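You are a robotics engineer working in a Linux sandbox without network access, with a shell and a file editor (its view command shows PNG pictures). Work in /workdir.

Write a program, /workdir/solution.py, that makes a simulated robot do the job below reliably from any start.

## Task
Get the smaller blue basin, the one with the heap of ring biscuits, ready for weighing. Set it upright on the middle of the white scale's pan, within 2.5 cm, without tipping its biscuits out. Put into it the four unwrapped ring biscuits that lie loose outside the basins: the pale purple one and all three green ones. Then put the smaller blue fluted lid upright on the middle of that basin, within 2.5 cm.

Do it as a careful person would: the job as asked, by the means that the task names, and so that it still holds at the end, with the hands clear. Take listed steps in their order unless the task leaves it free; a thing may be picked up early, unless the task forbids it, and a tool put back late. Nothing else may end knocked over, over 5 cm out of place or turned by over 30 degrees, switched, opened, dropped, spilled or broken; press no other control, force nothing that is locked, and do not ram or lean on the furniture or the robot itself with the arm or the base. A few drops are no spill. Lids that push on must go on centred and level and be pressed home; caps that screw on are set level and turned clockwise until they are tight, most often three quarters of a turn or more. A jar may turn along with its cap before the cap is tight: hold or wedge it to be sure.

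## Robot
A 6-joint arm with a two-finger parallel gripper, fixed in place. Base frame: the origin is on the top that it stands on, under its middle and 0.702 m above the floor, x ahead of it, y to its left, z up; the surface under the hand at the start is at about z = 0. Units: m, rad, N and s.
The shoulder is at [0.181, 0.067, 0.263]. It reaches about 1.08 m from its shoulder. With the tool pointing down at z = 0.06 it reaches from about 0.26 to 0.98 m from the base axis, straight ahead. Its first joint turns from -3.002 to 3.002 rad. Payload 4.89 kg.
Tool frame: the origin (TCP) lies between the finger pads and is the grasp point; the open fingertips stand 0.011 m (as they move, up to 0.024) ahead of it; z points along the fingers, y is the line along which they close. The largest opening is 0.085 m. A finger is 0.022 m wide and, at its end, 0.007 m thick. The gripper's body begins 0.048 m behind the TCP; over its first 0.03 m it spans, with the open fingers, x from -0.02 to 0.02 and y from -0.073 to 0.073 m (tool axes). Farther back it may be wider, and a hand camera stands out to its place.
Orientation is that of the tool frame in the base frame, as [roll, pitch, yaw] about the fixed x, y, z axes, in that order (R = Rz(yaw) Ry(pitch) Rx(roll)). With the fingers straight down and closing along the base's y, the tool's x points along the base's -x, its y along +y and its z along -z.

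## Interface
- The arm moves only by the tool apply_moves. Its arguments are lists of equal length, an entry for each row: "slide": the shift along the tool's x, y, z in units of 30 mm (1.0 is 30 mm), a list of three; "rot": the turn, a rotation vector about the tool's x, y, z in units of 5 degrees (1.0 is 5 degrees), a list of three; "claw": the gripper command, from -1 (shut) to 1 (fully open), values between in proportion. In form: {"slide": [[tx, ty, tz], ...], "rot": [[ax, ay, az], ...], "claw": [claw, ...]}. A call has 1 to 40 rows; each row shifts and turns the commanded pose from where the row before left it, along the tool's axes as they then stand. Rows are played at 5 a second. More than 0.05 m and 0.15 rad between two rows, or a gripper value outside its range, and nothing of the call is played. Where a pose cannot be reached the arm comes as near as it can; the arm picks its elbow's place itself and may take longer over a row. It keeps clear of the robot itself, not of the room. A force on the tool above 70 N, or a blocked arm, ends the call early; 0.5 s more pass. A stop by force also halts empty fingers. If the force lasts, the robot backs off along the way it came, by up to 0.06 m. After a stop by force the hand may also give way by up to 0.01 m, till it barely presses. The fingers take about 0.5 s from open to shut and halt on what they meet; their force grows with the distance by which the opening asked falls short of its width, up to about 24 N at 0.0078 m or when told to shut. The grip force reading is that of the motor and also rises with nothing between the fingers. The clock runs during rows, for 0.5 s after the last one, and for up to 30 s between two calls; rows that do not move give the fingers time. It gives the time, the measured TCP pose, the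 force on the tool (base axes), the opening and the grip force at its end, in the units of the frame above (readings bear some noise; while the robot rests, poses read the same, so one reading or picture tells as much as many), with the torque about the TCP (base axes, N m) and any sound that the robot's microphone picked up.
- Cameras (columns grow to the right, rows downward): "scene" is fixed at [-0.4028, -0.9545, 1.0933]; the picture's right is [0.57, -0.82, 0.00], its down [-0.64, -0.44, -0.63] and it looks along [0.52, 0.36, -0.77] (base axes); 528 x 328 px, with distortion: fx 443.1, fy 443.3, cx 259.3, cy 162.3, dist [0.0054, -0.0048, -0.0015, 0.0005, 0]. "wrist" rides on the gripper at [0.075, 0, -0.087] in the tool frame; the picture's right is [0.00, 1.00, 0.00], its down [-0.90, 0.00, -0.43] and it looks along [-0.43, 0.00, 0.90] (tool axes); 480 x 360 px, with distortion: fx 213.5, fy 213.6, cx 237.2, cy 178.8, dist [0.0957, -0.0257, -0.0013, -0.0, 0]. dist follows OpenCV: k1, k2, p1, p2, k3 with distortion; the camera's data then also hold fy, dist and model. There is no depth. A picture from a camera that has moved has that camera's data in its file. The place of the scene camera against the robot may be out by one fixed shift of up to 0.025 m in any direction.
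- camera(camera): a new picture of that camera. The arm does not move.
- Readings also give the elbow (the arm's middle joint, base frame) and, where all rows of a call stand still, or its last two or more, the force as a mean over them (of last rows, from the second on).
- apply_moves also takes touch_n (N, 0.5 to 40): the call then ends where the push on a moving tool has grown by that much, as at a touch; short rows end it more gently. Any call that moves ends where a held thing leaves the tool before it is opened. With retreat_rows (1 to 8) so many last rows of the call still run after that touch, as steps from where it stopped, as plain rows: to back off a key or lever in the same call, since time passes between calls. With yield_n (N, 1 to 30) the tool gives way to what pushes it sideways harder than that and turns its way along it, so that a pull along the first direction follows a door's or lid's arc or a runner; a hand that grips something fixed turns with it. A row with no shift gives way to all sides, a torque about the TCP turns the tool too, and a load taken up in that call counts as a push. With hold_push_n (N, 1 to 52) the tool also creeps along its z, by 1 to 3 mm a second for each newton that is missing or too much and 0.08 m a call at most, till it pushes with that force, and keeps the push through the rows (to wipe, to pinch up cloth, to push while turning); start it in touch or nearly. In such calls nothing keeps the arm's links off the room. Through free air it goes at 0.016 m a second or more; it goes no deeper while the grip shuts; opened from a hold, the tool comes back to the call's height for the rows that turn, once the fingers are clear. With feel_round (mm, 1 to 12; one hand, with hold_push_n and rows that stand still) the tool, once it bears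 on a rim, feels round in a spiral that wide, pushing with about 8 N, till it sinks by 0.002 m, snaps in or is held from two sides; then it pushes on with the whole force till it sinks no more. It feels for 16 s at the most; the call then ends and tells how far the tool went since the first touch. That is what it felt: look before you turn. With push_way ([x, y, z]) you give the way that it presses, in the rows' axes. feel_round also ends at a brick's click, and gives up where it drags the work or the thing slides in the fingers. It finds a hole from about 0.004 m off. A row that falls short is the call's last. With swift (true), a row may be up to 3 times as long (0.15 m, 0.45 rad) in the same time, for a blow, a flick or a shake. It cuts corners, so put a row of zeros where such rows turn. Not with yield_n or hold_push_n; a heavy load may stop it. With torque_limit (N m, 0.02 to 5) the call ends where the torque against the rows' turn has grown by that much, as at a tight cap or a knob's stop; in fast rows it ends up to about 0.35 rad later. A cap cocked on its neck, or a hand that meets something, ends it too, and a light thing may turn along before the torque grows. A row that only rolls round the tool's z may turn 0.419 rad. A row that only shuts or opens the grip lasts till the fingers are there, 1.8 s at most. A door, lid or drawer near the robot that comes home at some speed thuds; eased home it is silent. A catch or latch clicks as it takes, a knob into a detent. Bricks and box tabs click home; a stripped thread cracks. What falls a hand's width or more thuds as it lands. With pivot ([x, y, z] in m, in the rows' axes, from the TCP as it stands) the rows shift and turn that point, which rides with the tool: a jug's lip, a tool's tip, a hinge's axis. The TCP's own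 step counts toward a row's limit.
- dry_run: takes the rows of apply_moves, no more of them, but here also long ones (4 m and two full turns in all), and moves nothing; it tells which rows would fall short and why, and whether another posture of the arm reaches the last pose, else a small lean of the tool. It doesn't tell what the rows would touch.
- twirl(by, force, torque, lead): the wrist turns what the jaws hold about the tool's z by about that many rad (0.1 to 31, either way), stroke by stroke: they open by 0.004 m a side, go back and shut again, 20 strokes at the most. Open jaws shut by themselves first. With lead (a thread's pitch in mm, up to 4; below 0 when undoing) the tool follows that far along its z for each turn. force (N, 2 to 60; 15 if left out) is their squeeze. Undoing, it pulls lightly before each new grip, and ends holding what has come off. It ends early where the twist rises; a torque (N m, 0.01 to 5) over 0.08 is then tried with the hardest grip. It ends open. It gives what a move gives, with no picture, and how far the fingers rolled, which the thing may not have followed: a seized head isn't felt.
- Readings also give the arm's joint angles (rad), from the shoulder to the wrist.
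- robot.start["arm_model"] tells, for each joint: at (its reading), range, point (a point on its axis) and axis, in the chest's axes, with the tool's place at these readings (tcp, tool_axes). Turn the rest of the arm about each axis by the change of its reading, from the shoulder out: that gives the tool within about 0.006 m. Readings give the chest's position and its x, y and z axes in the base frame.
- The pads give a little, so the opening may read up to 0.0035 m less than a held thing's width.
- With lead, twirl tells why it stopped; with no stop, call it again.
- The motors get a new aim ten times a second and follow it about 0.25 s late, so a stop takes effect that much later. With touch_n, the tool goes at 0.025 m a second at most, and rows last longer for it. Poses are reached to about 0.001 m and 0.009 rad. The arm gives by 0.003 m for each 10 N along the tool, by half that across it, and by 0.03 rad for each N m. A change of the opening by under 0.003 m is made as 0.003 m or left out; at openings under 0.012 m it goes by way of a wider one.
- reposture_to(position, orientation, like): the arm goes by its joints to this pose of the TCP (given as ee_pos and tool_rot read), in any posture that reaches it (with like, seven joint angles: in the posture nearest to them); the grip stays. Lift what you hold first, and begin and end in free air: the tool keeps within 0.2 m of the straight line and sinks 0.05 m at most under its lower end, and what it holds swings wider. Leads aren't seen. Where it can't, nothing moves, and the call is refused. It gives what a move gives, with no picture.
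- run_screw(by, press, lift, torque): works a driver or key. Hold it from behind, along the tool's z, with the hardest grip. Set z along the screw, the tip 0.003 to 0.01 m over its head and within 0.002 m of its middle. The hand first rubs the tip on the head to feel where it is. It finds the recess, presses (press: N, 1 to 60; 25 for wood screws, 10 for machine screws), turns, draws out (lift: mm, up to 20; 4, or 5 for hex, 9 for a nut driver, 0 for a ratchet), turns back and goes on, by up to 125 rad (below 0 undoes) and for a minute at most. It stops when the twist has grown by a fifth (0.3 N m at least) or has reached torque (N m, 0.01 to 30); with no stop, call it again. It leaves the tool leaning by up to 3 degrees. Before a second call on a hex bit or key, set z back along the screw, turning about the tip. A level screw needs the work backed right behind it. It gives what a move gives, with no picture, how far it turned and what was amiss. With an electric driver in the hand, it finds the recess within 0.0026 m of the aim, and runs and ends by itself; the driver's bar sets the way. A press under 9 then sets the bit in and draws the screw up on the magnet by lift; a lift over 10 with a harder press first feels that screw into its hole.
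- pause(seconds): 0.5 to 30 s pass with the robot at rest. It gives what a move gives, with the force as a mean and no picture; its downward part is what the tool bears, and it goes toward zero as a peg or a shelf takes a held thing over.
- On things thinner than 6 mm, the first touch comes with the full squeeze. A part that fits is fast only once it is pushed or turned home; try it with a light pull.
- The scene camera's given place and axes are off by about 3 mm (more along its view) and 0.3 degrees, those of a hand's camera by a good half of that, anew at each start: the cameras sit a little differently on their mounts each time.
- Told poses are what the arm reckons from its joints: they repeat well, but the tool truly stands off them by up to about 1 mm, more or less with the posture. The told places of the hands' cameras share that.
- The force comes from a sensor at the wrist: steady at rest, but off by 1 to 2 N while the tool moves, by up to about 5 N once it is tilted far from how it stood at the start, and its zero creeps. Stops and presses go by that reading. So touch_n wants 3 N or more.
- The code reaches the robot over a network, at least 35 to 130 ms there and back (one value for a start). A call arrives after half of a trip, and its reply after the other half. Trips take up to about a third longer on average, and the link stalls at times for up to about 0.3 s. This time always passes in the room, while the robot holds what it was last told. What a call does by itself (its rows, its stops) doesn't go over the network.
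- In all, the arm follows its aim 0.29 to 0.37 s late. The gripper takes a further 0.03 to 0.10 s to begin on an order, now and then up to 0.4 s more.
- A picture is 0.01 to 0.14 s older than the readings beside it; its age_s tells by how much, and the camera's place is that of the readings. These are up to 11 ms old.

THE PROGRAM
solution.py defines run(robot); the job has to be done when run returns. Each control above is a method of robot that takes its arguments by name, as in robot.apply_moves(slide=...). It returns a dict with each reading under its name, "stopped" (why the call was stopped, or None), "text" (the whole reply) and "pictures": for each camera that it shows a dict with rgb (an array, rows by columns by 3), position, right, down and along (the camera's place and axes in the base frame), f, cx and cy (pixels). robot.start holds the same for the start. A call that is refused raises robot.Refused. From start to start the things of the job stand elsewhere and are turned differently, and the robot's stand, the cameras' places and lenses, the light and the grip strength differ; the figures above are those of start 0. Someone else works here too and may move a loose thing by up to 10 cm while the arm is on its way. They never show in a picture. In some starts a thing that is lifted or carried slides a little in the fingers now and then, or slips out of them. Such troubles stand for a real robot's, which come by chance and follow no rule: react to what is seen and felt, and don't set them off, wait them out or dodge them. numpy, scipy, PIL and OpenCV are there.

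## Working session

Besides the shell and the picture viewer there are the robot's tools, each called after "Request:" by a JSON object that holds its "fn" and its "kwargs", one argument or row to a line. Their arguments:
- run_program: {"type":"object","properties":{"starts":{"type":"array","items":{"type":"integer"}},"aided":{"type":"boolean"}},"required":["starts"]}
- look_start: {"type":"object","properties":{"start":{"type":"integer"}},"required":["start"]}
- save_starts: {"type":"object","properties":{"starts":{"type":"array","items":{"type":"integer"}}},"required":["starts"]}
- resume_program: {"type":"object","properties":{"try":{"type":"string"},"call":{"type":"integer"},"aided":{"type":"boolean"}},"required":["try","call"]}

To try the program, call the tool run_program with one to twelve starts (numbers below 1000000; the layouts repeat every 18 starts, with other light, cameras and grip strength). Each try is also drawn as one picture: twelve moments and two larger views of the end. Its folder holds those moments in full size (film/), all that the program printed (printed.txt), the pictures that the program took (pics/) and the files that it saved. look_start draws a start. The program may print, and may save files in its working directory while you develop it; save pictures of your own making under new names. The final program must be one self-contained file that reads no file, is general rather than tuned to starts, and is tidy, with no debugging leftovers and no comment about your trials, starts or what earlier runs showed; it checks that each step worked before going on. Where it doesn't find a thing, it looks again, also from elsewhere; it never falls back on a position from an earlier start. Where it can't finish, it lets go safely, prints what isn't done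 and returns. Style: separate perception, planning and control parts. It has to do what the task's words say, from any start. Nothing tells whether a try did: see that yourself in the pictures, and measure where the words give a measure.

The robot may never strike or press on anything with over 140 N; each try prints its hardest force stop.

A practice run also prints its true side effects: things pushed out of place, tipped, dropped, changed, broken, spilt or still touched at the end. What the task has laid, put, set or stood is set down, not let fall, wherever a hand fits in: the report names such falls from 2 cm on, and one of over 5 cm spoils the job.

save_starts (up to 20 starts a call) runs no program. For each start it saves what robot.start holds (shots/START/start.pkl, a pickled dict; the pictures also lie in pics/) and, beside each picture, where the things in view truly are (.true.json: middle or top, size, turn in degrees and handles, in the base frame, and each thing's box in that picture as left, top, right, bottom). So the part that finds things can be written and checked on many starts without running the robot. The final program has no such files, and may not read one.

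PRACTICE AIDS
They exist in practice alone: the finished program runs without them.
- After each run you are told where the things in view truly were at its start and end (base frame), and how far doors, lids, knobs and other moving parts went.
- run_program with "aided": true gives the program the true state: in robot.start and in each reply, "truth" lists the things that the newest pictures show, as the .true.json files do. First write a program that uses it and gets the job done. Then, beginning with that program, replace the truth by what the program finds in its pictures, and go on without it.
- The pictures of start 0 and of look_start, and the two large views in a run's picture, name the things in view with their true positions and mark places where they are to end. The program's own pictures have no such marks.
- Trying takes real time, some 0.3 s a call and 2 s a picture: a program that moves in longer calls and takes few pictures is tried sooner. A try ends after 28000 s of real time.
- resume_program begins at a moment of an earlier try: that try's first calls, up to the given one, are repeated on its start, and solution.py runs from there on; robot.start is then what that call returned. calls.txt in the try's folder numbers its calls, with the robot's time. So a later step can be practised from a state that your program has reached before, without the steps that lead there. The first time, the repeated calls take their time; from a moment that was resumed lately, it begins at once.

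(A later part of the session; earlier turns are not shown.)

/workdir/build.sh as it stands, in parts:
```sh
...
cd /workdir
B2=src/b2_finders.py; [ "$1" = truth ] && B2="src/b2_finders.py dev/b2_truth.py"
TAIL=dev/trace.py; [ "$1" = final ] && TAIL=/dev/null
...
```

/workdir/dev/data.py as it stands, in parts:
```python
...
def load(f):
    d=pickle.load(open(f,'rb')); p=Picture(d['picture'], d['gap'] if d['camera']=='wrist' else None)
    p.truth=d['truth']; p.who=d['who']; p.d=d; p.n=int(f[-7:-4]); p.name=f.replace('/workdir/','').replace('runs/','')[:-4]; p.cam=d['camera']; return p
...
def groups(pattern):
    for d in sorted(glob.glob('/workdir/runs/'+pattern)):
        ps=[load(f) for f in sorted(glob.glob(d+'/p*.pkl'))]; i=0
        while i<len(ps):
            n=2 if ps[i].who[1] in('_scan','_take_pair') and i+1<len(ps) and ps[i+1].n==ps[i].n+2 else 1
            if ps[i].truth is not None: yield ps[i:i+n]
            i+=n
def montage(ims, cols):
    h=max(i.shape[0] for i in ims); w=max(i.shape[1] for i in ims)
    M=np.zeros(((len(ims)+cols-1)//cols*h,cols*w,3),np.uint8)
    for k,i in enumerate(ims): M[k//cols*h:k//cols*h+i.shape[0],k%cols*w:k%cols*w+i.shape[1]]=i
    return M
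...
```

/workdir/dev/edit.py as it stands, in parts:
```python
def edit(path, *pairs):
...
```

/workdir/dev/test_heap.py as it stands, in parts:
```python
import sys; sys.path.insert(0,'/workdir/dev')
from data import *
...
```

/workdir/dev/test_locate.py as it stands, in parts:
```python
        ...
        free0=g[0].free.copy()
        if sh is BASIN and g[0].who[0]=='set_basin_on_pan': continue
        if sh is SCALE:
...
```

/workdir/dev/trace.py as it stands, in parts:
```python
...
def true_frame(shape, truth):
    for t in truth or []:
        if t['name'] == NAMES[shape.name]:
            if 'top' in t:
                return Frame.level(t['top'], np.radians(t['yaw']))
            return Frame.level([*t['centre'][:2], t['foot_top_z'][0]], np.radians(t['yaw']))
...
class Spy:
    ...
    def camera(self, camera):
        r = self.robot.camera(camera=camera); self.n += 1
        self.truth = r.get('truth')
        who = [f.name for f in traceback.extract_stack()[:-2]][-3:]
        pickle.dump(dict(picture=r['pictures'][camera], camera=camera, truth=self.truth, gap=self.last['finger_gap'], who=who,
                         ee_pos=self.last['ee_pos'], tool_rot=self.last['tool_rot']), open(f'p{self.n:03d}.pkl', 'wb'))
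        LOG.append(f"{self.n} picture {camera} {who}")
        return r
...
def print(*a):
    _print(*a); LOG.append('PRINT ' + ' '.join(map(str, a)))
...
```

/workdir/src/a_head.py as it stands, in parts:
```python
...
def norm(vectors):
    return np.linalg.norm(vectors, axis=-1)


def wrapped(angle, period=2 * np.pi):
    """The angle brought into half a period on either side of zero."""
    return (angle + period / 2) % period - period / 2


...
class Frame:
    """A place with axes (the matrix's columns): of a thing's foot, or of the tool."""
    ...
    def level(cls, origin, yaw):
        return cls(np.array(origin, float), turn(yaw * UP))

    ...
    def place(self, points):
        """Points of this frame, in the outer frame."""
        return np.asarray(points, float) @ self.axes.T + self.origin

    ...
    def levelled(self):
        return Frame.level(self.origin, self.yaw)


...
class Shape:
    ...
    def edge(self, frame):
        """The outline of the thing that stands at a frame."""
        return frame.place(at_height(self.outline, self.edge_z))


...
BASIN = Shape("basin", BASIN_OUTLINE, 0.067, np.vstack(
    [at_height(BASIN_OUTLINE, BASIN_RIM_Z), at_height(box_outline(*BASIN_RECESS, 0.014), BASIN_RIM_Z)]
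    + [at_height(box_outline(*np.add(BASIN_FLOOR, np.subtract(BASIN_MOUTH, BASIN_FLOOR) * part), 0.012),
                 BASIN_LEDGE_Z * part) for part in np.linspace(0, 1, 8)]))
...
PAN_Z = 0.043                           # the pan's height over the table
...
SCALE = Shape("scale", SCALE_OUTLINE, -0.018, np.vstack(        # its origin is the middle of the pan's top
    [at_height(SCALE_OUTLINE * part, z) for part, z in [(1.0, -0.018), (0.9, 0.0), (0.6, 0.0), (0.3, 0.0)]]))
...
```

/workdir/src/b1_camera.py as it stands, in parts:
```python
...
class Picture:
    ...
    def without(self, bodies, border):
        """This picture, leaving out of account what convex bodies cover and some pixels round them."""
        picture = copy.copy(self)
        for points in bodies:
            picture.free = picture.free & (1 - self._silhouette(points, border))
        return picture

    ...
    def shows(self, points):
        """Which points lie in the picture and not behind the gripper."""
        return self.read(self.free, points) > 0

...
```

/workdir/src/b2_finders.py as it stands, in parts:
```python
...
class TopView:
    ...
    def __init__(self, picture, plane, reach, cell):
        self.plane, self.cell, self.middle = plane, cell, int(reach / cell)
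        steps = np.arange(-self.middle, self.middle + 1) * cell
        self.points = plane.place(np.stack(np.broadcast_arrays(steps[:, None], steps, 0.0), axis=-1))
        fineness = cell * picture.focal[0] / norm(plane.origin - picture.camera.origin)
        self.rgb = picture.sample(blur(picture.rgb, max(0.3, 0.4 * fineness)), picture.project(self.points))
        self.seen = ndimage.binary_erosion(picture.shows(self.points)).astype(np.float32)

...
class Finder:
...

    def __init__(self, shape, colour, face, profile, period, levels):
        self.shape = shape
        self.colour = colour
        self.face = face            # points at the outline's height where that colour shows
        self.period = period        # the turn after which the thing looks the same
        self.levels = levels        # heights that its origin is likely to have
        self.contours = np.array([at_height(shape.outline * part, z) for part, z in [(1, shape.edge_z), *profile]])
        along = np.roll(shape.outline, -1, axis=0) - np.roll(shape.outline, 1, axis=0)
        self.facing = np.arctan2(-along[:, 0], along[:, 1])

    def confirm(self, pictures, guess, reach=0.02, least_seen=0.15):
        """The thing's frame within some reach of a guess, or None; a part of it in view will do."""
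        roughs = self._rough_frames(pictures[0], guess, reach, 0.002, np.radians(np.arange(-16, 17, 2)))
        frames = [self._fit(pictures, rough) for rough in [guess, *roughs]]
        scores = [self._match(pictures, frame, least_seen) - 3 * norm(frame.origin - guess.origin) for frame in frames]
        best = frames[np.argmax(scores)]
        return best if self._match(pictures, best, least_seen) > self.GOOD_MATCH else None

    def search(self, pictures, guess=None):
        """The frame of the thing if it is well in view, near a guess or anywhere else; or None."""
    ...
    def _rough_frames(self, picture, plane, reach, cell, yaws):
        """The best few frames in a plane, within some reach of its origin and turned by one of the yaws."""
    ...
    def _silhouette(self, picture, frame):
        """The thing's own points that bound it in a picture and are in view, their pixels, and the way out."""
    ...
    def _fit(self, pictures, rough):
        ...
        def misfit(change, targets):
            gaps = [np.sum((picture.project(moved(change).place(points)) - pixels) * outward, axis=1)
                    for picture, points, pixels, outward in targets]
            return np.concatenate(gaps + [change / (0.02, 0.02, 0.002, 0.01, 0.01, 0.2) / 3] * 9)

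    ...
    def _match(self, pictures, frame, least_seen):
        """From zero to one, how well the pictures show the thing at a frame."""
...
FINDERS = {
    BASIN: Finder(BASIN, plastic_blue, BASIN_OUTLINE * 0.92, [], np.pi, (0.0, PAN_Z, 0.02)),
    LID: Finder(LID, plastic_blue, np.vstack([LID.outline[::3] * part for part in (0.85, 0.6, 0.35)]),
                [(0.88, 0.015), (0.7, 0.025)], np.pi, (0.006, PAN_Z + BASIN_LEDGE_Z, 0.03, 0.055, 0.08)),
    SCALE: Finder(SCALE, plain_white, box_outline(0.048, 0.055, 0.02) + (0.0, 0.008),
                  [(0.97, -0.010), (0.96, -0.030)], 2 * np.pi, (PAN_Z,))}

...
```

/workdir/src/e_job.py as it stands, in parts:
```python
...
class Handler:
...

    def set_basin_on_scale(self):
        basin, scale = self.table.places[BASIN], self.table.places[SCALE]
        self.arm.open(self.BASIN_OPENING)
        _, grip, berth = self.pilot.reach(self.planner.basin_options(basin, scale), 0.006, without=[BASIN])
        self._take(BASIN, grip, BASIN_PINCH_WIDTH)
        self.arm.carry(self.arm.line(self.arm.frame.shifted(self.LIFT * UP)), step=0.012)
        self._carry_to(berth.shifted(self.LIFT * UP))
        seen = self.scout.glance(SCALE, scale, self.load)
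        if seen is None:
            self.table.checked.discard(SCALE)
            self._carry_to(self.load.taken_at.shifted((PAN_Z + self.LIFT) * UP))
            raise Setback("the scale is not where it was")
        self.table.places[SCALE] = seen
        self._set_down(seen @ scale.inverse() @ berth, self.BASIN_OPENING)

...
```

View /tmp/m.png

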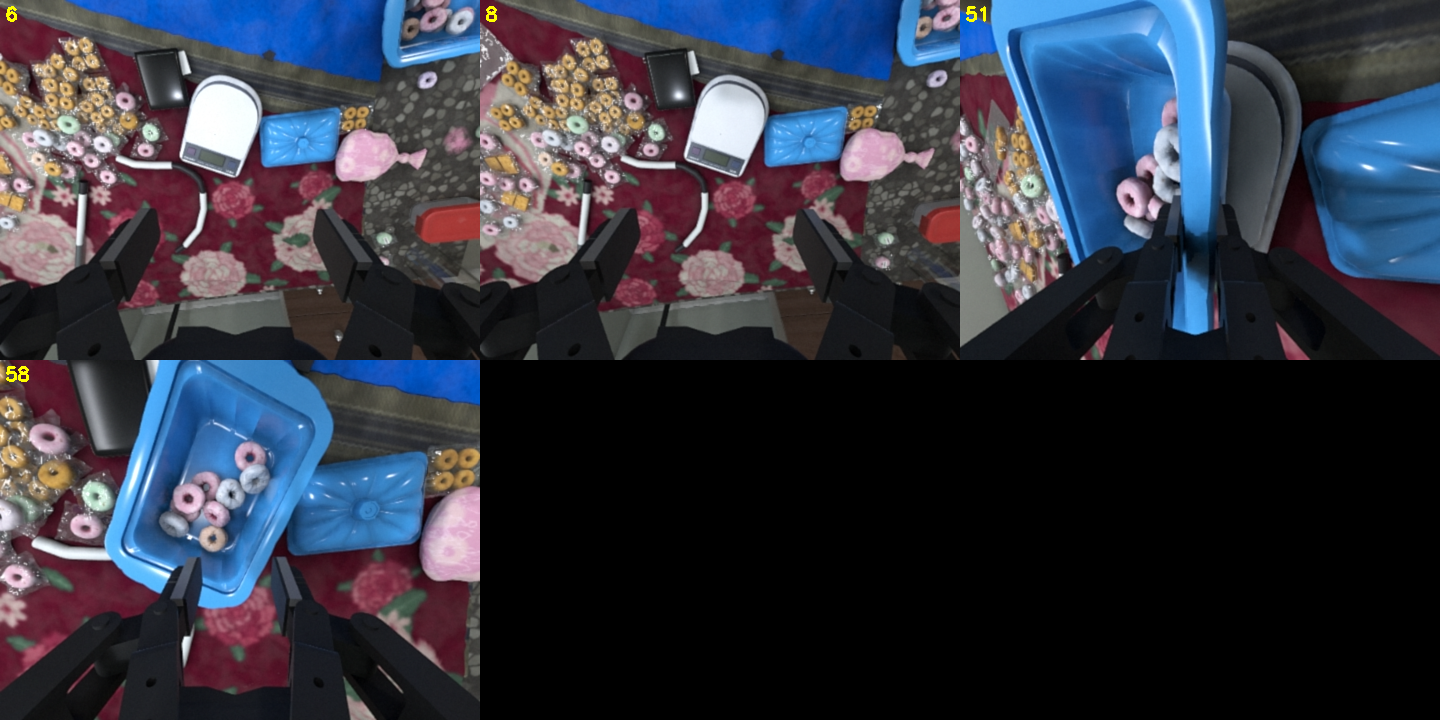

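```bash
cd /workdir && grep -n "put_lid\|lid (" runs/013_start15/log.txt | cut -c1-10 | head -0; tail -42 runs/013_start15/log.txt | cut -c1-200; for s in 7 1 8; do echo; tail -24 runs/013_start$s/log.txt | grep -E "confirm|feel_toward" | cut -c1-170; done; cat src/c_plan.py src/d_control.py
```

```text
177 picture wrist ['_check', '_take_pair', 'picture']
178 t=263.3 _take_pair>go>follow rows=4 p=[0.0806, -0.8098, 0.2163] rpy=[180.0, -12.0, 6.0] F=[0.1, 0.6, -0.5] T=[-0.08, 0.01, -0.02] gap=0.0453 sq=0.1  
179 picture wrist ['_check', '_take_pair', 'picture']
   confirm basin (0.5s): [ 0.1332 -0.7881  0.0474] yaw 9.8 tilt 0.0 match 0.86 err [2.2 0.9 4.4] dyaw -0.2
   search basin (0.5s): [ 0.1332 -0.7881  0.0474] yaw 9.8 tilt 0.0 match 0.86 err [2.2 0.9 4.4] dyaw -0.2
181 t=266.6 _take_pair>reach>follow rows=7 p=[0.2517, -0.7295, 0.1753] rpy=[-180.0, -12.0, 19.0] F=[-0.5, 0.1, -0.3] T=[-0.02, -0.09, 0.0] gap=0.0453 sq=0.1  
182 picture wrist ['_check', '_take_pair', 'picture']
183 t=268.1 _take_pair>go>follow rows=4 p=[0.2376, -0.6893, 0.1748] rpy=[180.0, -13.0, 19.0] F=[-0.1, 0.1, -0.4] T=[0.01, -0.05, -0.01] gap=0.0453 sq=0.2  
184 picture wrist ['_check', '_take_pair', 'picture']
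   confirm lid (0.4s): [ 0.3012 -0.6939  0.0088] yaw 131.4 tilt 0.0 match 0.93 err [1.2 1.1 2.8] dyaw -0.6
   search lid (0.4s): [ 0.3012 -0.6939  0.0088] yaw 131.4 tilt 0.0 match 0.93 err [1.2 1.1 2.8] dyaw -0.6
185 t=269.9 _work_a_round>put_lid_on_basin>open rows=2 p=[0.2376, -0.6894, 0.1748] rpy=[-180.0, -13.0, 19.0] F=[-0.2, 0.2, -0.5] T=[-0.01, -0.06, -0.02] gap=0.0453 sq=0.1  
187 t=274.6 put_lid_on_basin>reach>follow rows=19 p=[0.3011, -0.6935, 0.1212] rpy=[-180.0, 0.0, 131.0] F=[-0.5, 0.6, 0.3] T=[-0.11, -0.06, 0.01] gap=0.0453 sq=0.1  
188 picture wrist ['_take', 'glance', 'picture']
   confirm lid (0.3s): [ 0.2962 -0.6927  0.0076] yaw 131.5 tilt 0.0 match 0.92 err [-3.8  2.3  1.6] dyaw -0.5
189 t=276.4 _take>go>follow rows=4 p=[0.2956, -0.6926, 0.0902] rpy=[180.0, 0.0, 131.0] F=[-0.7, 0.5, 0.2] T=[-0.07, -0.1, 0.02] gap=0.0453 sq=0.1  
190 t=278.7 put_lid_on_basin>_take>feel_toward rows=8 p=[0.2964, -0.6935, 0.0594] rpy=[-180.0, 0.0, 131.0] F=[0.6, 0.7, -0.2] T=[-0.09, 0.09, 0.01] gap=0.0453 sq=0.1  
191 t=280.0 put_lid_on_basin>_take>grip_firmly rows=2 p=[0.2964, -0.6936, 0.0594] rpy=[-180.0, 0.0, 131.0] F=[0.2, 0.5, 0.1] T=[-0.08, 0.01, 0.01] gap=0.0264 sq=43.4  
192 t=283.1 put_lid_on_basin>go>follow rows=12 p=[0.3144, -0.6833, 0.189] rpy=[180.0, 0.0, 131.0] F=[-0.2, 0.4, -1.3] T=[-0.07, -0.02, -0.02] gap=0.0264 sq=43.5  
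193 picture wrist ['put_lid_on_basin', 'glance', 'picture']
   confirm lid (0.4s): [ 0.3134 -0.6831  0.1378] yaw 131.5 tilt 0.0 match 0.87 err [-3.6  1.9  2.8] dyaw -0.5
195 t=285.7 reach>carry>follow rows=6 p=[0.232, -0.7312, 0.1876] rpy=[-180.0, -0.0, 158.0] F=[0.7, 0.4, -1.0] T=[-0.03, 0.1, -0.01] gap=0.0261 sq=42.5  
196 t=287.8 reach>carry>follow rows=7 p=[0.1341, -0.7877, 0.1875] rpy=[-180.0, 0.0, -170.0] F=[0.2, 0.5, -0.4] T=[-0.06, 0.03, -0.01] gap=0.0261 sq=43.0  
197 picture wrist ['put_lid_on_basin', 'glance', 'picture']
   confirm basin (0.4s): [ 0.1257 -0.7897  0.0465] yaw 9.7 tilt 0.0 match 0.91 err [-5.3 -0.7  3.5] dyaw -0.3
198 t=289.8 _set_down>go>follow rows=4 p=[0.1264, -0.7891, 0.1788] rpy=[-180.0, 0.0, -170.0] F=[0.7, 0.3, -0.3] T=[-0.03, 0.11, 0.0] gap=0.0261 sq=43.0  
199 t=292.0 put_lid_on_basin>_set_down>feel_toward rows=17 p=[0.1265, -0.7886, 0.1636] rpy=[-180.0, 0.0, -170.0] F=[0.3, -0.2, 0.9] T=[0.08, 0.05, 0.01] gap=0.0261 sq=42.9 stopped in row 8: the force 
200 t=293.3 _set_down>_release>open rows=2 p=[0.1264, -0.7886, 0.1636] rpy=[-180.0, 1.0, -170.0] F=[0.1, 0.2, 0.0] T=[-0.04, 0.01, 0.02] gap=0.0465 sq=0.1  
201 t=295.0 _set_down>go>follow rows=5 p=[0.1264, -0.7889, 0.2235] rpy=[-180.0, 1.0, -170.0] F=[-0.3, 0.2, -0.4] T=[-0.04, -0.04, -0.01] gap=0.0468 sq=0.0  
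203 t=297.2 _take_pair>reach>follow rows=5 p=[0.1893, -0.8045, 0.2155] rpy=[180.0, -13.0, -175.0] F=[-1.1, -0.1, 0.2] T=[0.02, -0.16, 0.01] gap=0.0465 sq=0.1  
204 picture wrist ['_check', '_take_pair', 'picture']
205 t=298.8 _take_pair>go>follow rows=4 p=[0.1856, -0.762, 0.2164] rpy=[-180.0, -13.0, -175.0] F=[-0.1, -0.4, -0.3] T=[0.07, -0.02, -0.01] gap=0.0465 sq=0.1  
206 picture wrist ['_check', '_take_pair', 'picture']
   confirm basin (0.4s): [ 0.127  -0.789   0.0475] yaw 9.7 tilt 0.0 match 0.89 err [-4.  -0.   4.5] dyaw -0.3
   search basin (0.5s): [ 0.127  -0.789   0.0475] yaw 9.7 tilt 0.0 match 0.89 err [-4.  -0.   4.5] dyaw -0.3
208 t=301.3 _take_pair>reach>follow rows=4 p=[0.178, -0.7641, 0.2812] rpy=[-180.0, -12.0, -175.0] F=[-0.7, -0.4, -0.5] T=[0.06, -0.08, -0.02] gap=0.0468 sq=0.1  
209 picture wrist ['_check', '_take_pair', 'picture']
210 t=302.9 _take_pair>go>follow rows=4 p=[0.1816, -0.8055, 0.2815] rpy=[-180.0, -12.0, -175.0] F=[-0.4, -0.3, -0.2] T=[0.04, -0.03, -0.01] gap=0.0468 sq=0.0  
211 picture wrist ['_check', '_take_pair', 'picture']
   confirm lid (0.6s): [ 0.1219 -0.7872  0.1161] yaw -166.1 tilt 0.0 match 0.81 err [-9.1  0.8  5.1] dyaw -3.1
   search lid (0.7s): [ 0.1219 -0.7872  0.1161] yaw -166.1 tilt 0.0 match 0.81 err [-9.1  0.8  5.1] dyaw -3.1
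PRINT The job is done.

   confirm lid (0.3s): [ 0.5614 -0.2671  0.1349] yaw 176.2 tilt 0.0 match 0.86 err [-0.6 -3.1  1.9] dyaw 0.2
   confirm basin (0.4s): [ 0.4734 -0.4553  0.0456] yaw 51.1 tilt 0.0 match 0.93 err [ 0.4 -2.3  2.6] dyaw 0.1
202 t=318.1 put_lid_on_basin>_set_down>feel_toward rows=16 p=[0.4713, -0.4531, 0.1564] rpy=[180.0, 0.0, -128.0] F=[0.4, -0.7, 0.7] T=[0.07, -0.02, 0.0] gap=0.0264 sq=22.6
   confirm basin (0.4s): [ 0.4743 -0.4549  0.0453] yaw 51.1 tilt 0.0 match 0.82 err [ 1.3 -1.9  2.3] dyaw 0.1
   confirm lid (0.4s): [ 0.4738 -0.4553  0.1147] yaw -129.1 tilt 0.0 match 0.94 err [ 2.8 -1.3 10.7] dyaw -0.1

   confirm lid (0.4s): [ 0.316  -0.7592  0.131 ] yaw 131.8 tilt 0.0 match 0.88 err [ 1.   0.8 -1. ] dyaw -0.2
   confirm basin (0.4s): [ 0.1298 -0.8301  0.043 ] yaw -162.3 tilt 0.0 match 0.74 err [ 0.8  1.9 -0. ] dyaw -0.3
182 t=278.2 put_lid_on_basin>_set_down>feel_toward rows=17 p=[0.1306, -0.8316, 0.1557] rpy=[-180.0, -1.0, 18.0] F=[0.6, -0.4, 0.6] T=[-0.03, 0.02, 0.01] gap=0.0265 sq=23.
   confirm basin (0.4s): [ 0.1294 -0.8306  0.043 ] yaw -162.0 tilt 0.0 match 0.93 err [0.4 1.4 0. ] dyaw 0.0
   confirm lid (0.4s): [ 0.1322 -0.8317  0.1065] yaw -162.1 tilt 0.0 match 0.97 err [2.2 0.3 2.5] dyaw -0.1

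   confirm lid (0.3s): [ 0.3843 -0.7591  0.13  ] yaw 132.5 tilt 0.0 match 0.83 err [0.3 1.9 0. ] dyaw -0.5
   confirm basin (0.3s): [ 0.1928 -0.8341  0.0434] yaw -164.0 tilt 0.0 match 0.95 err [-1.2  0.9  0.4] dyaw 0.0
192 t=291.5 put_lid_on_basin>_set_down>feel_toward rows=16 p=[0.1937, -0.8345, 0.1564] rpy=[-180.0, 1.0, -165.0] F=[-0.5, 0.3, 0.2] T=[-0.08, -0.03, 0.0] gap=0.0264 sq=41
   confirm basin (0.5s): [ 0.1936 -0.8337  0.0438] yaw -164.0 tilt 0.0 match 0.89 err [-0.4  1.3  0.8] dyaw 0.0
   confirm lid (0.5s): [ 0.1932 -0.8337  0.1138] yaw -164.0 tilt 0.0 match 0.96 err [0.2 1.3 9.8] dyaw 0.0


# ======================================================================================
# Planning
# ======================================================================================

class Kinematics:
    """The arm in the posture that it starts in: elbow up, wrist short of the tool.

    Tool poses are handled as rows of x, y, z, yaw and the two level parts of the lean.
    Their yaw is unwound so that a blend of two rows keeps off the last joint's stops.
    """
    STRETCH_RESERVE = 0.009
    ROLL_RESERVE = 0.2

    def __init__(self, start):
        model = start["arm_model"]
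        points = np.add(model["point"], start["chest position"])
        tcp = np.add(model["tcp"], start["chest position"])
        left, last_axis = np.array(model["axis"][1]), np.array(model["axis"][6])
        self.base = np.array([points[0, 0], points[0, 1], points[1, 2]])
        self.upper_arm = norm(np.cross(points[3] - points[1], left))
        self.forearm = norm(np.cross(points[4] - points[3], left))
        self.forearm_offset = (points[4] - self.base) @ left
        self.wrist_offset = (points[5] - self.base) @ left
        self.wrist_link = norm(np.cross(points[6] - points[5], last_axis))
        self.hand_length = (tcp - points[5]) @ last_axis
        self.roll_limit = model["range"][6][1] - self.ROLL_RESERVE

    def bearing(self, point):
        """The direction of a point from the first joint."""
        return np.arctan2(point[..., 1] - self.base[1], point[..., 0] - self.base[0])

    def swing(self, wrist):
        """The first joint's angle for a place of the wrist."""
        distance = np.maximum(norm((wrist - self.base)[..., :2]), self.wrist_offset)
        return self.bearing(wrist) - np.arcsin(self.wrist_offset / distance)

    def encode(self, frame):
        fingers = frame.axes[:, 2]
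        lean = fingers[:2] / np.sinc(np.arccos(np.clip(-fingers[2], -1, 1)) / np.pi)
        upright = turn([-lean[1], lean[0], 0]) @ frame.axes
        neutral = self.swing(frame.origin - self.hand_length * fingers) + np.pi
        yaw = neutral + wrapped(np.arctan2(upright[1, 0], upright[0, 0]) - neutral)
        return np.array([*frame.origin, yaw, *lean])

    @staticmethod
    def axes(poses):
        lean = np.stack([poses[..., 5], -poses[..., 4], np.zeros_like(poses[..., 4])], axis=-1)
        return turn(lean) @ turn(poses[..., 3:4] * UP) @ np.diag([1.0, -1.0, -1.0])

    def solve(self, poses):
        """For each pose: whether it is in reach, the last joint's angle, and balls round the links."""
        axes = self.axes(poses)
        fingers = axes[..., 2]
        wrist = poses[:, :3] - self.hand_length * fingers
        swing = self.swing(wrist)
        ahead, left = heading(swing), heading(swing + np.pi / 2)
        link = np.cross(fingers, left)
        link /= norm(link)[:, None]
        bend = wrist - self.wrist_link * link
        forearm_end = bend - (self.wrist_offset - self.forearm_offset) * left
        out, up = np.sum((bend - self.base) * ahead, axis=1), bend[:, 2] - self.base[2]
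        span = np.hypot(out, up)
        cosine = (self.upper_arm ** 2 + span ** 2 - self.forearm ** 2) / (2 * self.upper_arm * span)
        rise = (np.arctan2(up, out) + np.arccos(np.clip(cosine, -1, 1)))[:, None]
        elbow = (self.base + self.forearm_offset * left
                 + self.upper_arm * (np.cos(rise) * ahead + np.sin(rise) * UP))
        plain_roll = swing + np.pi - poses[:, 3]
        roll = np.arctan2(np.sum(link * axes[..., 1], axis=1), -np.sum(link * axes[..., 0], axis=1))
        roll = plain_roll + wrapped(roll - plain_roll)
        in_reach = ((span < self.upper_arm + self.forearm - self.STRETCH_RESERVE) & (out > 0.1)
                    & (span > 0.17) & (np.abs(roll) < self.roll_limit))
        centres = [wrist + 0.05 * fingers, wrist, wrist - 0.02 * fingers, (wrist + bend) / 2, bend,
                   bend - 0.02 * link, (bend + forearm_end) / 2, forearm_end - 0.02 * left]
        centres += [forearm_end + part * (elbow - forearm_end) for part in np.linspace(0, 0.75, 6)]
        return in_reach, roll, np.stack(centres, axis=1)


LINK_RADIUS = 0.048


def hand_balls(opening):
    """Balls (x, y, z, radius in the tool frame) that cover the gripper and its camera."""
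    pad, tip = opening / 2, fingertip_reach(opening)
    finger = [(0.007, pad + 0.004, tip - 0.004, 0.0045), (0.006, pad + 0.005, tip - 0.018, 0.006),
              (0.005, pad + 0.010, tip - 0.034, 0.010), (0.006, pad + 0.020, tip - 0.051, 0.013),
              (0.005, 0.042 + pad / 3, tip - 0.070, 0.015), (0.003, 0.055, -0.068, 0.018)]
    balls = [(sx * x, sy * y, z, radius) for x, y, z, radius in finger for sx in (1, -1) for sy in (1, -1)]
    return np.array(balls + [(0, 0, -0.07, 0.025), (0, 0, -0.11, 0.045), (0, 0, -0.15, 0.048),
                             (0.078, 0, -0.097, 0.025), (0.05, 0, -0.125, 0.02), (-0.045, 0, -0.11, 0.03)])


@dataclass
class Load:
    """A thing in the hand: its frame there, and the tool's frame when it was taken."""
    shape: Shape
    in_hand: Frame
    taken_at: Frame
    colour: str = "blue"

    def shell(self, tool):
        return (tool @ self.in_hand).place(self.shape.shell)

    def balls(self):
        points = self.in_hand.place(self.shape.shell[::3])
        return np.column_stack([points, np.full(len(points), 0.003)])


class Obstacles:
    """What stands on the table, for asking how near a ball comes to it."""

    def __init__(self, relief, extra=()):
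        self.relief = relief
        self.tree = cKDTree(np.vstack([relief.surface_points(), [[0.0, 0.0, -1.0]], *extra]))

    def distance(self, points):
        near = self.tree.query(points, distance_upper_bound=0.15)[0].clip(max=0.15)
        top = self.relief.height_at(points)
        return np.where((top > 0) & (points[..., 2] < top), -near, near)


class Planner:
    """Chooses poses and paths of the hand that are in reach and clear of the room."""
    LINK_MARGIN = 0.015         # kept by the arm's links on top of the hand's margin
    RISES = np.concatenate([np.arange(0, 0.12, 0.01), np.arange(0.12, 0.42, 0.03)])

    def __init__(self, kinematics):
        self.kinematics = kinematics

    def clearance(self, poses, balls, obstacles):
        """The room left round hand and arm at each pose; minus infinity where it is out of reach."""
        in_reach, _, links = self.kinematics.solve(poses)
        hand = poses[:, None, :3] + balls[:, :3] @ self.kinematics.axes(poses).transpose(0, 2, 1)
        room = np.minimum((obstacles.distance(hand) - balls[:, 3]).min(axis=1),
                          obstacles.distance(links).min(axis=1) - LINK_RADIUS - self.LINK_MARGIN)
        return np.where(in_reach, room, -np.inf)

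    def rank(self, start, options, balls, obstacles, margin):
        """Sort options, each a cost and the frames that it passes, and drop the impossible ones.

        Too little room, much turning and the last joint's stops add to the cost.
        """
        poses = np.array([[self.kinematics.encode(frame) for frame in frames] for _, frames in options])
        room = self.clearance(poses.reshape(-1, 6), balls, obstacles).reshape(len(options), -1).min(axis=1)
        roll = np.abs(self.kinematics.solve(poses.reshape(-1, 6))[1]).reshape(len(options), -1).max(axis=1)
        here = self.kinematics.encode(start)
        turning = np.abs(np.diff(poses[..., 3], prepend=here[3])).sum(axis=1)
        costs = ([cost for cost, _ in options] + 5 * np.clip(1 - room / margin, 0, None) + 0.04 * roll ** 2
                 + 0.15 * turning + 0.5 * norm(poses[:, 0, :3] - here[:3]))
        return [options[k][1] for k in np.argsort(costs) if room[k] > 0]

    def routes(self, start, goal, balls, obstacles, margin, carrying=False):
        """Paths of poses that rise just enough to clear what lies between two frames, the best first.

        A load stays low, and over bare table where a modest detour allows it.
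        """
        first, last = self.kinematics.encode(start), self.kinematics.encode(goal)
        chord = last - first
        count = int(max(norm(chord[:3]) / 0.02, norm(chord[3:]) / 0.1, 1)) + 1
        parts = np.linspace(0, 1, count + 1)[:, None]
        sideways = np.array([-chord[1], chord[0], 0, 0, 0, 0])
        ends = self.clearance(np.array([first, last]), balls, obstacles).clip(0, margin) - 1e-6
        found = []
        for bow in (0, 0.12, -0.12, 0.24, -0.24, 0.36, -0.36):
            line = first + parts * chord + bow * 4 * parts * (1 - parts) * sideways
            if carrying:
                line[1:-1, 2] = min(first[2], last[2])
            along = np.concatenate([[0], np.cumsum(norm(np.diff(line[:, :2], axis=0)))])
            wanted = np.minimum(margin, np.minimum(ends[0] + along, ends[1] + along[-1] - along))
            path = self._raised(line, along, wanted, balls, obstacles)
            if path is not None:
                cost = (along[-1] + 2 * np.mean(path[:, 2] - line[:, 2])
                        + 2 * carrying * obstacles.relief.crowding(line[:, :2]).mean())
                found.append((cost, np.vstack([first, path, last])))
        return [path for _, path in sorted(found, key=lambda route: route[0])]

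    def _raised(self, line, along, wanted, balls, obstacles):
        """The line with each pose raised till it has the wanted room, evened out to gentle slopes."""
        need = np.full(len(line), np.nan)
        need[[0, -1]] = 0
        for rise in self.RISES:
            left = np.flatnonzero(np.isnan(need))
            if not len(left):
                break
            room = self.clearance(line[left] + rise * np.eye(6)[2], balls, obstacles)
            need[left[room >= wanted[left]]] = rise
        if np.isnan(need).any():
            return None
        heights = line[:, 2] + ndimage.maximum_filter1d(need, 3)
        path = line.copy()
        path[:, 2] = (heights - np.abs(along[:, None] - along)).max(axis=1)
        return path if self.kinematics.solve(path)[0][1:-1].all() else None

    def view_options(self, target, height, baseline):
        """Pairs of tool frames, side by side, from which the hand camera looks down at a target."""
        above_axis = np.radians(13)
        options = []
        for yaw in self.kinematics.bearing(target) + np.pi + np.radians(np.arange(-120, 121, 30)):
            for slant in np.radians([0, 10, 20, 30, 40]):
                frame = hand_frame(np.zeros(3), yaw, CAMERA_SLANT - above_axis - slant)
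                camera = target + height * (np.tan(slant) * heading(yaw) + UP)
                frame = frame.shifted(camera - frame.place(CAMERA_PLACE))
                sides = [frame.shifted(way * baseline / 2 * frame.axes[:, 1]) for way in (1, -1)]
                options += [(3 * slant ** 2, sides), (3 * slant ** 2, sides[::-1])]
        return options

    @staticmethod
    def ring_options(ring):
        """Ways to take a ring by its outside, from the hover frame down to the gripping frame.

        The hand leans only about the line along which it shuts, so the pads stay upright,
        and the lower corner of the fingertips ends just over the table.
        """
        options = []
        for pitch in np.radians([0, 8, -8, 16, -16, 24, -24, 32, -32, 38, -38]):
            sine, cosine = abs(np.sin(pitch)), np.cos(pitch)
            across = min(0.012 * sine, 0.006)
            behind_tip = (RING.edge_z - 0.002 - (0.011 - across) * sine) / cosine
            contact = [np.sign(pitch) * -across, 0, fingertip_reach(2 * RING_RADIUS) - behind_tip]
            for yaw in np.radians(np.arange(0, 360, 15)):
                frame = hand_frame(np.zeros(3), yaw, pitch)
                grip = frame.shifted(ring.place(RING.edge_z * UP) - frame.place(contact))
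                options.append((4 * pitch ** 2, [grip.backed_off(0.05), grip.backed_off(0.025),
                                                 grip.shifted(0.03 * UP), grip]))
        return options

    @staticmethod
    def basin_options(basin, pan):
        """Ways to pinch a long wall and set the basin along the scale.

        The outer fingertip props the wall from under the flange, so the basin cannot droop.
        Each way goes through the hover frame, the gripping frame and the frame at the scale.
        """
        options = []
        for way in (1, -1):
            pinch = hand_frame(BASIN_PINCH, way * np.pi / 2, roll=way * BASIN_PINCH_LEAN)
            for wall in (Frame.level(np.zeros(3), 0), HALF_TURN):
                for berth in (pan, pan @ HALF_TURN):
                    grip = basin @ wall @ pinch
                    options.append((0, [grip.backed_off(0.06), grip, berth @ wall @ pinch]))
        return options

    @staticmethod
    def lid_options(lid, basin):
        """Ways to take the lid's knob and seat the lid, through the same three frames."""
        knob = (LID_DOME_Z + fingertip_reach(LID_KNOB_WIDTH)) * UP
        seat = basin.shifted(BASIN_LEDGE_Z * basin.axes[:, 2])
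        options = []
        for quarter in range(4):
            pinch = hand_frame(knob, quarter * np.pi / 2)
            for berth in (seat, seat @ HALF_TURN):
                options.append((0.5 * (quarter % 2), [(lid @ pinch).backed_off(0.06), lid @ pinch, berth @ pinch]))
        return options

    @staticmethod
    def way_out(lid, basin):
        """The level shift that takes the lid out from under the basin's flange."""
        away = (lid.origin - basin.origin) * (1, 1, 0)
        for shift in np.arange(0, 0.1, 0.004)[:, None] * away / max(norm(away), 1e-6):
            if outside_box(basin.local(LID.edge(lid) + shift), BASIN.halves).min() > 0.01:
                return shift
        return np.zeros(3)

    @staticmethod
    def resting_options(here, taken_at):
        """Ways to set a load down between here and where it was taken, the nearer the better."""
        options = []
        for part in np.linspace(0, 1, 11):
            bend = Rotation.from_matrix(taken_at.axes @ here.axes.T).as_rotvec()
            place = taken_at.origin + (1 - part) * (here.origin - taken_at.origin) * (1, 1, 0)
            rest = Frame(place + 0.012 * UP, turn(part * bend) @ here.axes)
            options.append((3 * part, [rest.shifted(0.04 * UP), rest]))
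        return options

    @staticmethod
    def drop_options(basin, heap, ring_in_hand):
        """Ways to set a held ring down on the heap; the lower it comes to lie, the better."""
        pad = RING_RADIUS + 0.005
        tips = [(x, y, fingertip_reach(2 * RING_RADIUS)) for x in (-0.008, 0.008) for y in (-pad, pad)]
        options = []
        for way in (1, -1):
            for along in np.linspace(-0.05, 0.05, 11):
                lean = way * np.clip(6 * (abs(along) - 0.02), 0, None) * np.sign(along)
                hand = hand_frame(np.zeros(3), np.arccos(way), roll=lean)
                ring = hand @ ring_in_hand
                lowest = np.vstack([ring.place(RING.shell), hand.place(tips)])
                middle = ring.place(RING.edge_z * UP)
                for across in np.linspace(-0.027, 0.027, 7):
                    shift = np.array([across - middle[0], along - middle[1], 0])
                    floor = np.maximum(heap.height_at(lowest + shift), BASIN_FLOOR_Z)
                    rest = hand.shifted(shift + UP * (np.max(floor - lowest[:, 2]) + 0.002))
                    over = rest.shifted(UP * (BASIN_RIM_Z + 0.02 - rest.origin[2] - lowest[:, 2].min()))
                    options.append((150 * (rest.origin[2] + middle[2]) + 2 * lean ** 2, [basin @ over, basin @ rest]))
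        return options


# ======================================================================================
# Control
# ======================================================================================

class Arm:
    """Turns paths of poses into rows of apply_moves, always from the measured pose."""
    SLIDE_UNIT = 0.03
    TURN_UNIT = np.radians(5)
    TURN_STEP = 0.135
    MOST_ROWS = 40
    ROWS_A_LEG = 8
    STILL = ([0.0, 0.0, 0.0], [0.0, 0.0, 0.0])

    def __init__(self, robot, kinematics):
        self.robot = robot
        self.kinematics = kinematics
        self.reading = robot.start
        self.opening = WIDEST_OPENING       # as last asked
        self.held_width = None              # the gap when something was gripped

    @property
    def frame(self):
        axes = Rotation.from_euler("xyz", self.reading["tool_rot"]).as_matrix()
        return Frame(np.array(self.reading["ee_pos"], float), axes)

    @property
    def gap(self):
        return self.reading["finger_gap"]

    def picture(self, camera="wrist"):
        return Picture(self.robot.camera(camera=camera)["pictures"][camera],
                       self.gap if camera == "wrist" else None)

    def line(self, *frames):
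        """The path from where the tool is through the frames."""
        return np.array([self.kinematics.encode(frame) for frame in (self.frame, *frames)])

    def can_follow(self, path):
        """Ask the robot, which also knows its own body, whether the path is in reach."""
        rows = self._rows(path, 0.06, 0.3)
        if len(rows) > self.MOST_ROWS:
            rows = self._rows(path, 0.06 * len(rows) / 30, 0.3 * len(rows) / 30)
        try:
            return "every row is in reach" in self.robot.dry_run(**self._arguments(rows))["text"]
        except self.robot.Refused:
            return False

    def follow(self, path, step=0.045):
        """Go along a path through free air, and make sure that the tool has arrived."""
        stop = self._play(self._rows(path, step, self.TURN_STEP, ease=True) + [self.STILL])
        if stop:
            raise Bump(f"the arm was {stop}")
        if norm(self.frame.origin - path[-1, :3]) > 0.012:
            raise Setback("the arm fell short of its aim")

    def carry(self, path, step):
        """Follow a path leg by leg, and make sure after each that the load sits as it did."""
        along = np.concatenate([[0], np.cumsum(self._efforts(path, step, self.TURN_STEP))])
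        legs = np.minimum(along / along[-1], 0.999) * np.ceil(along[-1] / self.ROWS_A_LEG) // 1
        for leg in np.unique(legs[1:]):
            self.follow(np.vstack([self.line(), path[1:][legs[1:] == leg]]), step)
            before, self.held_width = self.held_width, self.gap
            if abs(self.gap - before) > 0.002:
                raise Setback("what is held has slid in the fingers")

    def go(self, *frames, step=0.03):
        self.follow(self.line(*frames), step)

    def feel_toward(self, frame, step=0.0025):
        """Go slowly toward a frame, up to the first touch; return the distance that was left."""
        self._play(self._rows(self.line(frame), step, 0.05), touch_n=3.0)
        return norm(self.frame.origin - frame.origin)

    def open(self, opening):
        self.held_width = None
        self._set_fingers(opening)

    def grip_firmly(self, width):
        """Shut the fingers on a rigid part, which must turn out to be about this wide."""
        self._set_fingers(0.0)
        self._confirm_grip(width)

    def grip_gently(self, width):
        """Shut the fingers on something brittle step by step, till it keeps them apart."""
        for shortfall in (0.002, 0.005, 0.008):
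            self._set_fingers(width - shortfall)
            if self._blocked():
                break
        self._confirm_grip(width)

    def _blocked(self):
        return self.gap > self.opening + 0.0016

    def _confirm_grip(self, width):
        if not self._blocked() or abs(self.gap - width) > 0.006:
            raise Setback(f"the fingers stopped at {self.gap:.3f} m instead of {width:.3f} m")
        self.held_width = self.gap

    def _set_fingers(self, opening):
        self.opening = opening
        self._play([self.STILL] * 2)

    @staticmethod
    def _efforts(path, step, turn_step):
        """How many rows it takes from each pose of a path to the next."""
        moves = np.diff(path, axis=0)
        return np.maximum(norm(moves[:, :3]) / step, (np.abs(moves[:, 3]) + norm(moves[:, 4:])) / turn_step) + 1e-9

    def _rows(self, path, step, turn_step, ease=False):
        """Cut a path into rows of even length, with a gentler first and last one if wanted."""
        along = np.concatenate([[0], np.cumsum(self._efforts(path, step, turn_step))])
        shares = np.ones(max(1, int(np.ceil(along[-1] - 0.8 * ease))))
        if ease:
            shares = np.concatenate([[0.5], shares, [0.3]])
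        marks = np.concatenate([[0], np.cumsum(shares)]) * along[-1] / shares.sum()
        poses = np.column_stack([np.interp(marks, along, column) for column in path.T])
        axes = self.kinematics.axes(poses)
        slides = np.einsum("nij,ni->nj", axes[:-1], np.diff(poses[:, :3], axis=0))
        turns = Rotation.from_matrix(axes[:-1].transpose(0, 2, 1) @ axes[1:]).as_rotvec()
        return list(zip((slides / self.SLIDE_UNIT).tolist(), (turns / self.TURN_UNIT).tolist()))

    def _arguments(self, rows):
        claw = float(np.clip(2 * self.opening / WIDEST_OPENING - 1, -1, 1))
        return {"slide": [slide for slide, _ in rows], "rot": [rot for _, rot in rows],
                "claw": [claw] * len(rows)}

    def _play(self, rows, **options):
        """Play rows till they end or the robot stops them; return why it did, or None."""
        for first in range(0, len(rows), self.MOST_ROWS):
            try:
                self.reading = self.robot.apply_moves(**self._arguments(rows[first:first + self.MOST_ROWS]), **options)
            except self.robot.Refused as refusal:
                raise Setback(f"a move was refused ({refusal})") from refusal
            stop = self.reading["stopped"]
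            if self.held_width and (self.gap < (self.held_width + self.opening) / 2 or "left the tool" in (stop or "")):
                self.held_width = None
                raise Setback("what was held slipped out of the fingers")
            if stop:
                return stop
        return None
```

```bash
cd /workdir && cat dev/edit.py build.sh && python3 - <<'E'
import sys; sys.path.insert(0,'dev')
from edit import edit
edit('src/b2_finders.py',
('''    def __init__(self, shape, colour, face, profile, period, levels):
''','''    def __init__(self, shape, colour, face, profile, period, levels, play=1.0):
'''),
('''        self.contours = np.array(''','''        self.leeway = np.array([0.02, 0.02, 0.002 * play, 0.01 * play, 0.01 * play, 0.2])   # of shift and turn
        self.contours = np.array('''),
('''        roughs = self._rough_frames(pictures[0], guess, reach''','''        guess = guess.levelled()
        roughs = self._rough_frames(pictures[0], guess, reach'''),
('''[change / (0.02, 0.02, 0.002, 0.01, 0.01, 0.2) / 3] * 9)''','''[change / self.leeway / 3] * 9)'''),
('''2 * np.pi, (PAN_Z,))}''','''2 * np.pi, (PAN_Z,), play=0.02)}'''))
E
./build.sh dev
cat > dev/test_scale.py <<'E'
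import sys,time; sys.path.insert(0,'/workdir/dev')
from data import *
rng=np.random.default_rng(0)
F=FINDERS[SCALE]
for g in groups(sys.argv[1]):
    w=g[0].who; t=true_frame(SCALE,g[-1].truth); b=true_frame(BASIN,g[0].truth)
    if t is None: continue
    if w[1]=='glance' and w[0] in('set_basin_on_pan','set_basin_on_scale'):
        out=[]
        for k in range(3):
            near=t@Frame.level([*rng.normal(0,0.002,2),0],rng.normal(0,0.005))
            p=g[0].without([b.place(BASIN.shell)],5)
            f=F.confirm([p],near)
            out.append(f"{np.round(1000*(f.origin-t.origin),1)} {np.degrees(wrapped(f.yaw-t.yaw)):.1f} m{F._match([p],f,0):.2f}" if f else 'None')
        print(g[0].name,'glance vis',p.shows(SCALE.edge(t)).mean().round(2),*out)
    elif len(g)==2 and g[0].shows(SCALE.edge(t)).mean()>0.8 and (b is None or norm(b.origin-t.origin)>0.1):
        near=t@Frame.level([*rng.normal(0,0.008,2),0],rng.normal(0,0.02))
        f=F.search(g,near)
        print(g[0].name,w[0],f"off {norm((g[0].camera.origin-t.origin)[:2]):.2f}",f"{np.round(1000*(f.origin-t.origin),1)} {np.degrees(wrapped(f.yaw-t.yaw)):.1f} m{F._match(g,f,0):.2f}" if f else None)
E
python3 dev/test_scale.py '01[023]_*'
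```

```text
def edit(path, *pairs):
    s=open(path).read()
    for a,b in pairs:
        if isinstance(a,tuple):
            i=s.index(a[0]); j=s.index(a[1],i) if a[1] else len(s); s=s[:i]+b+s[j:]
        else:
            assert s.count(a)==1,(path,a,s.count(a)); s=s.replace(a,b)
    open(path,'w').write(s)
#!/bin/bash
# build.sh truth | dev | final
cd /workdir
B2=src/b2_finders.py; [ "$1" = truth ] && B2="src/b2_finders.py dev/b2_truth.py"
TAIL=dev/trace.py; [ "$1" = final ] && TAIL=/dev/null
cat src/a_head.py src/b1_camera.py $B2 src/b3_table.py src/c_plan.py src/d_control.py src/e_job.py $TAIL > solution.py
python3 -c "import ast;ast.parse(open('solution.py').read())" && wc -l solution.py
1690 solution.py
012_start1/p006 find off 0.19 [-1.7  1.2  0. ] 0.0 m0.98
012_start1/p011 _overview off 0.19 [0.1 0.3 0. ] -0.5 m0.97
012_start1/p037 glance vis 0.0 None None None
012_start1/p059 glance vis 0.0 None None None
012_start1/p081 glance vis 0.0 None None None
012_start1/p103 glance vis 0.0 None None None
012_start1/p125 glance vis 0.0 None None None
012_start1/p147 glance vis 0.0 None None None
012_start1/p169 glance vis 0.0 None None None
012_start1/p189 glance vis 0.0 None None None
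012_start1/p211 glance vis 0.0 None None None
012_start1/p233 glance vis 0.0 None None None
012_start1/p239 glance vis 0.25 [ 2.3 -1.   0. ] -0.0 m0.89 [ 2.5 -1.7 -0. ] -0.1 m0.89 [ 3.1 -3.6 -0. ] -0.6 m0.86
012_start12/p006 find off 0.03 [-0.2 -4.3  0. ] 0.9 m0.98
012_start12/p016 _overview off 0.28 [ 2.3 -4.8  0. ] -0.4 m0.98
012_start12/p052 glance vis 0.0 None None None
012_start17/p006 find off 0.18 [-1.7  0.8  0. ] -0.5 m0.97
012_start17/p011 _overview off 0.23 [-6.4 -1.5  0. ] 0.9 m0.97
012_start17/p016 _overview off 0.24 [-7.8 -1.9  0. ] 1.6 m0.97
012_start17/p047 glance vis 0.0 None None None
012_start17/p054 glance vis 0.26 [-0.2  2.   0. ] 0.4 m0.96 [-0.2  3.1  0. ] -0.0 m0.95 [0. 2. 0.] 0.2 m0.96
012_start7/p006 find off 0.03 [ 0.6 -3.3  0. ] -0.1 m0.98
012_start7/p011 _overview off 0.16 [-1.5 -3.   0. ] -0.4 m0.98
012_start7/p026 _overview off 0.24 [-0.4 -1.9  0. ] -0.5 m0.97
012_start7/p042 glance vis 0.0 None None None
012_start7/p048 glance vis 0.25 [ 6.7 -3.8 -0. ] -0.7 m0.89 [ 6.6 -3.8 -0. ] -0.5 m0.89 [ 2.2  8.8 -0. ] 24.8 m0.75
013_start1/p006 _check off 0.17 [-1.   1.1  0. ] -0.4 m0.98
013_start1/p011 _overview off 0.19 [-1.6  2.1  0. ] 0.0 m0.98
013_start1/p041 glance vis 0.22 [ 3.9 -4.9 -0. ] -0.4 m0.92 [ 3.8 -3.8 -0. ] -0.5 m0.91 [ 3.  -0.8 -0. ] -0.4 m0.93
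013_start15/p006 _check off 0.09 [-5.   5.7  0. ] 0.1 m0.98
013_start15/p011 _overview off 0.19 [-4.5  6.1  0. ] -0.1 m0.98
013_start15/p051 glance vis 0.19 [14.8  4.1  0. ] 20.2 m0.69 [8.8 8.3 0. ] 22.7 m0.78 [ 5.6 10.7 -0. ] 23.7 m0.82
013_start7/p006 _check off 0.03 [ 0.2 -1.9  0. ] -0.5 m0.98
013_start7/p021 _overview off 0.37 [ 1.4 -3.1  0. ] -0.1 m0.97
013_start7/p056 glance vis 0.25 [ 5.5 -3.3 -0. ] -0.5 m0.88 [ 9.7  5.  -0. ] 27.5 m0.85 [10.7  5.3 -0. ] 26.5 m0.86
013_start8/p006 _check off 0.18 [-1.6  2.5  0. ] 0.1 m0.98
013_start8/p016 _overview off 0.36 [-2.6  2.5  0. ] 0.0 m0.97
013_start8/p021 _overview off 0.42 [-4.5  0.2 -0. ] 0.8 m0.97
013_start8/p046 glance vis 0.25 [ 4.5 -7.8  0. ] -0.4 m0.91 [-0.6  4.4 -0. ] 3.1 m0.90 [ 4.5 -7.8  0. ] -0.3 m0.91
```

```bash
cd /workdir && cat > /tmp/v.py <<'E'
import sys; sys.path.insert(0,'/workdir/dev')
from data import *
F=FINDERS[SCALE]; ims=[]
for n in ['012_start1/p239','012_start17/p054','012_start7/p048','013_start15/p051','013_start8/p046','013_start1/p041']:
    p=load(f'/workdir/runs/{n}.pkl'); t=true_frame(SCALE,p.truth); b=true_frame(BASIN,p.truth)
    q=p.without([b.place(BASIN.shell)],5)
    im=(255*(p.rgb[:,:,::-1]/255.)**0.6).astype(np.uint8).copy()
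    im=cv2.resize(im,None,fx=2,fy=2,interpolation=cv2.INTER_CUBIC)
    for x in F._silhouette(q,t)[1]: cv2.circle(im,tuple(int((2*v+.5)*16) for v in x),20,(0,255,0),-1,cv2.LINE_AA,4)
    ims.append(im[:600,300:780])
cv2.imwrite('/tmp/m.png',montage(ims,3))
E
python3 /tmp/v.py
```

```text
(no output)
```

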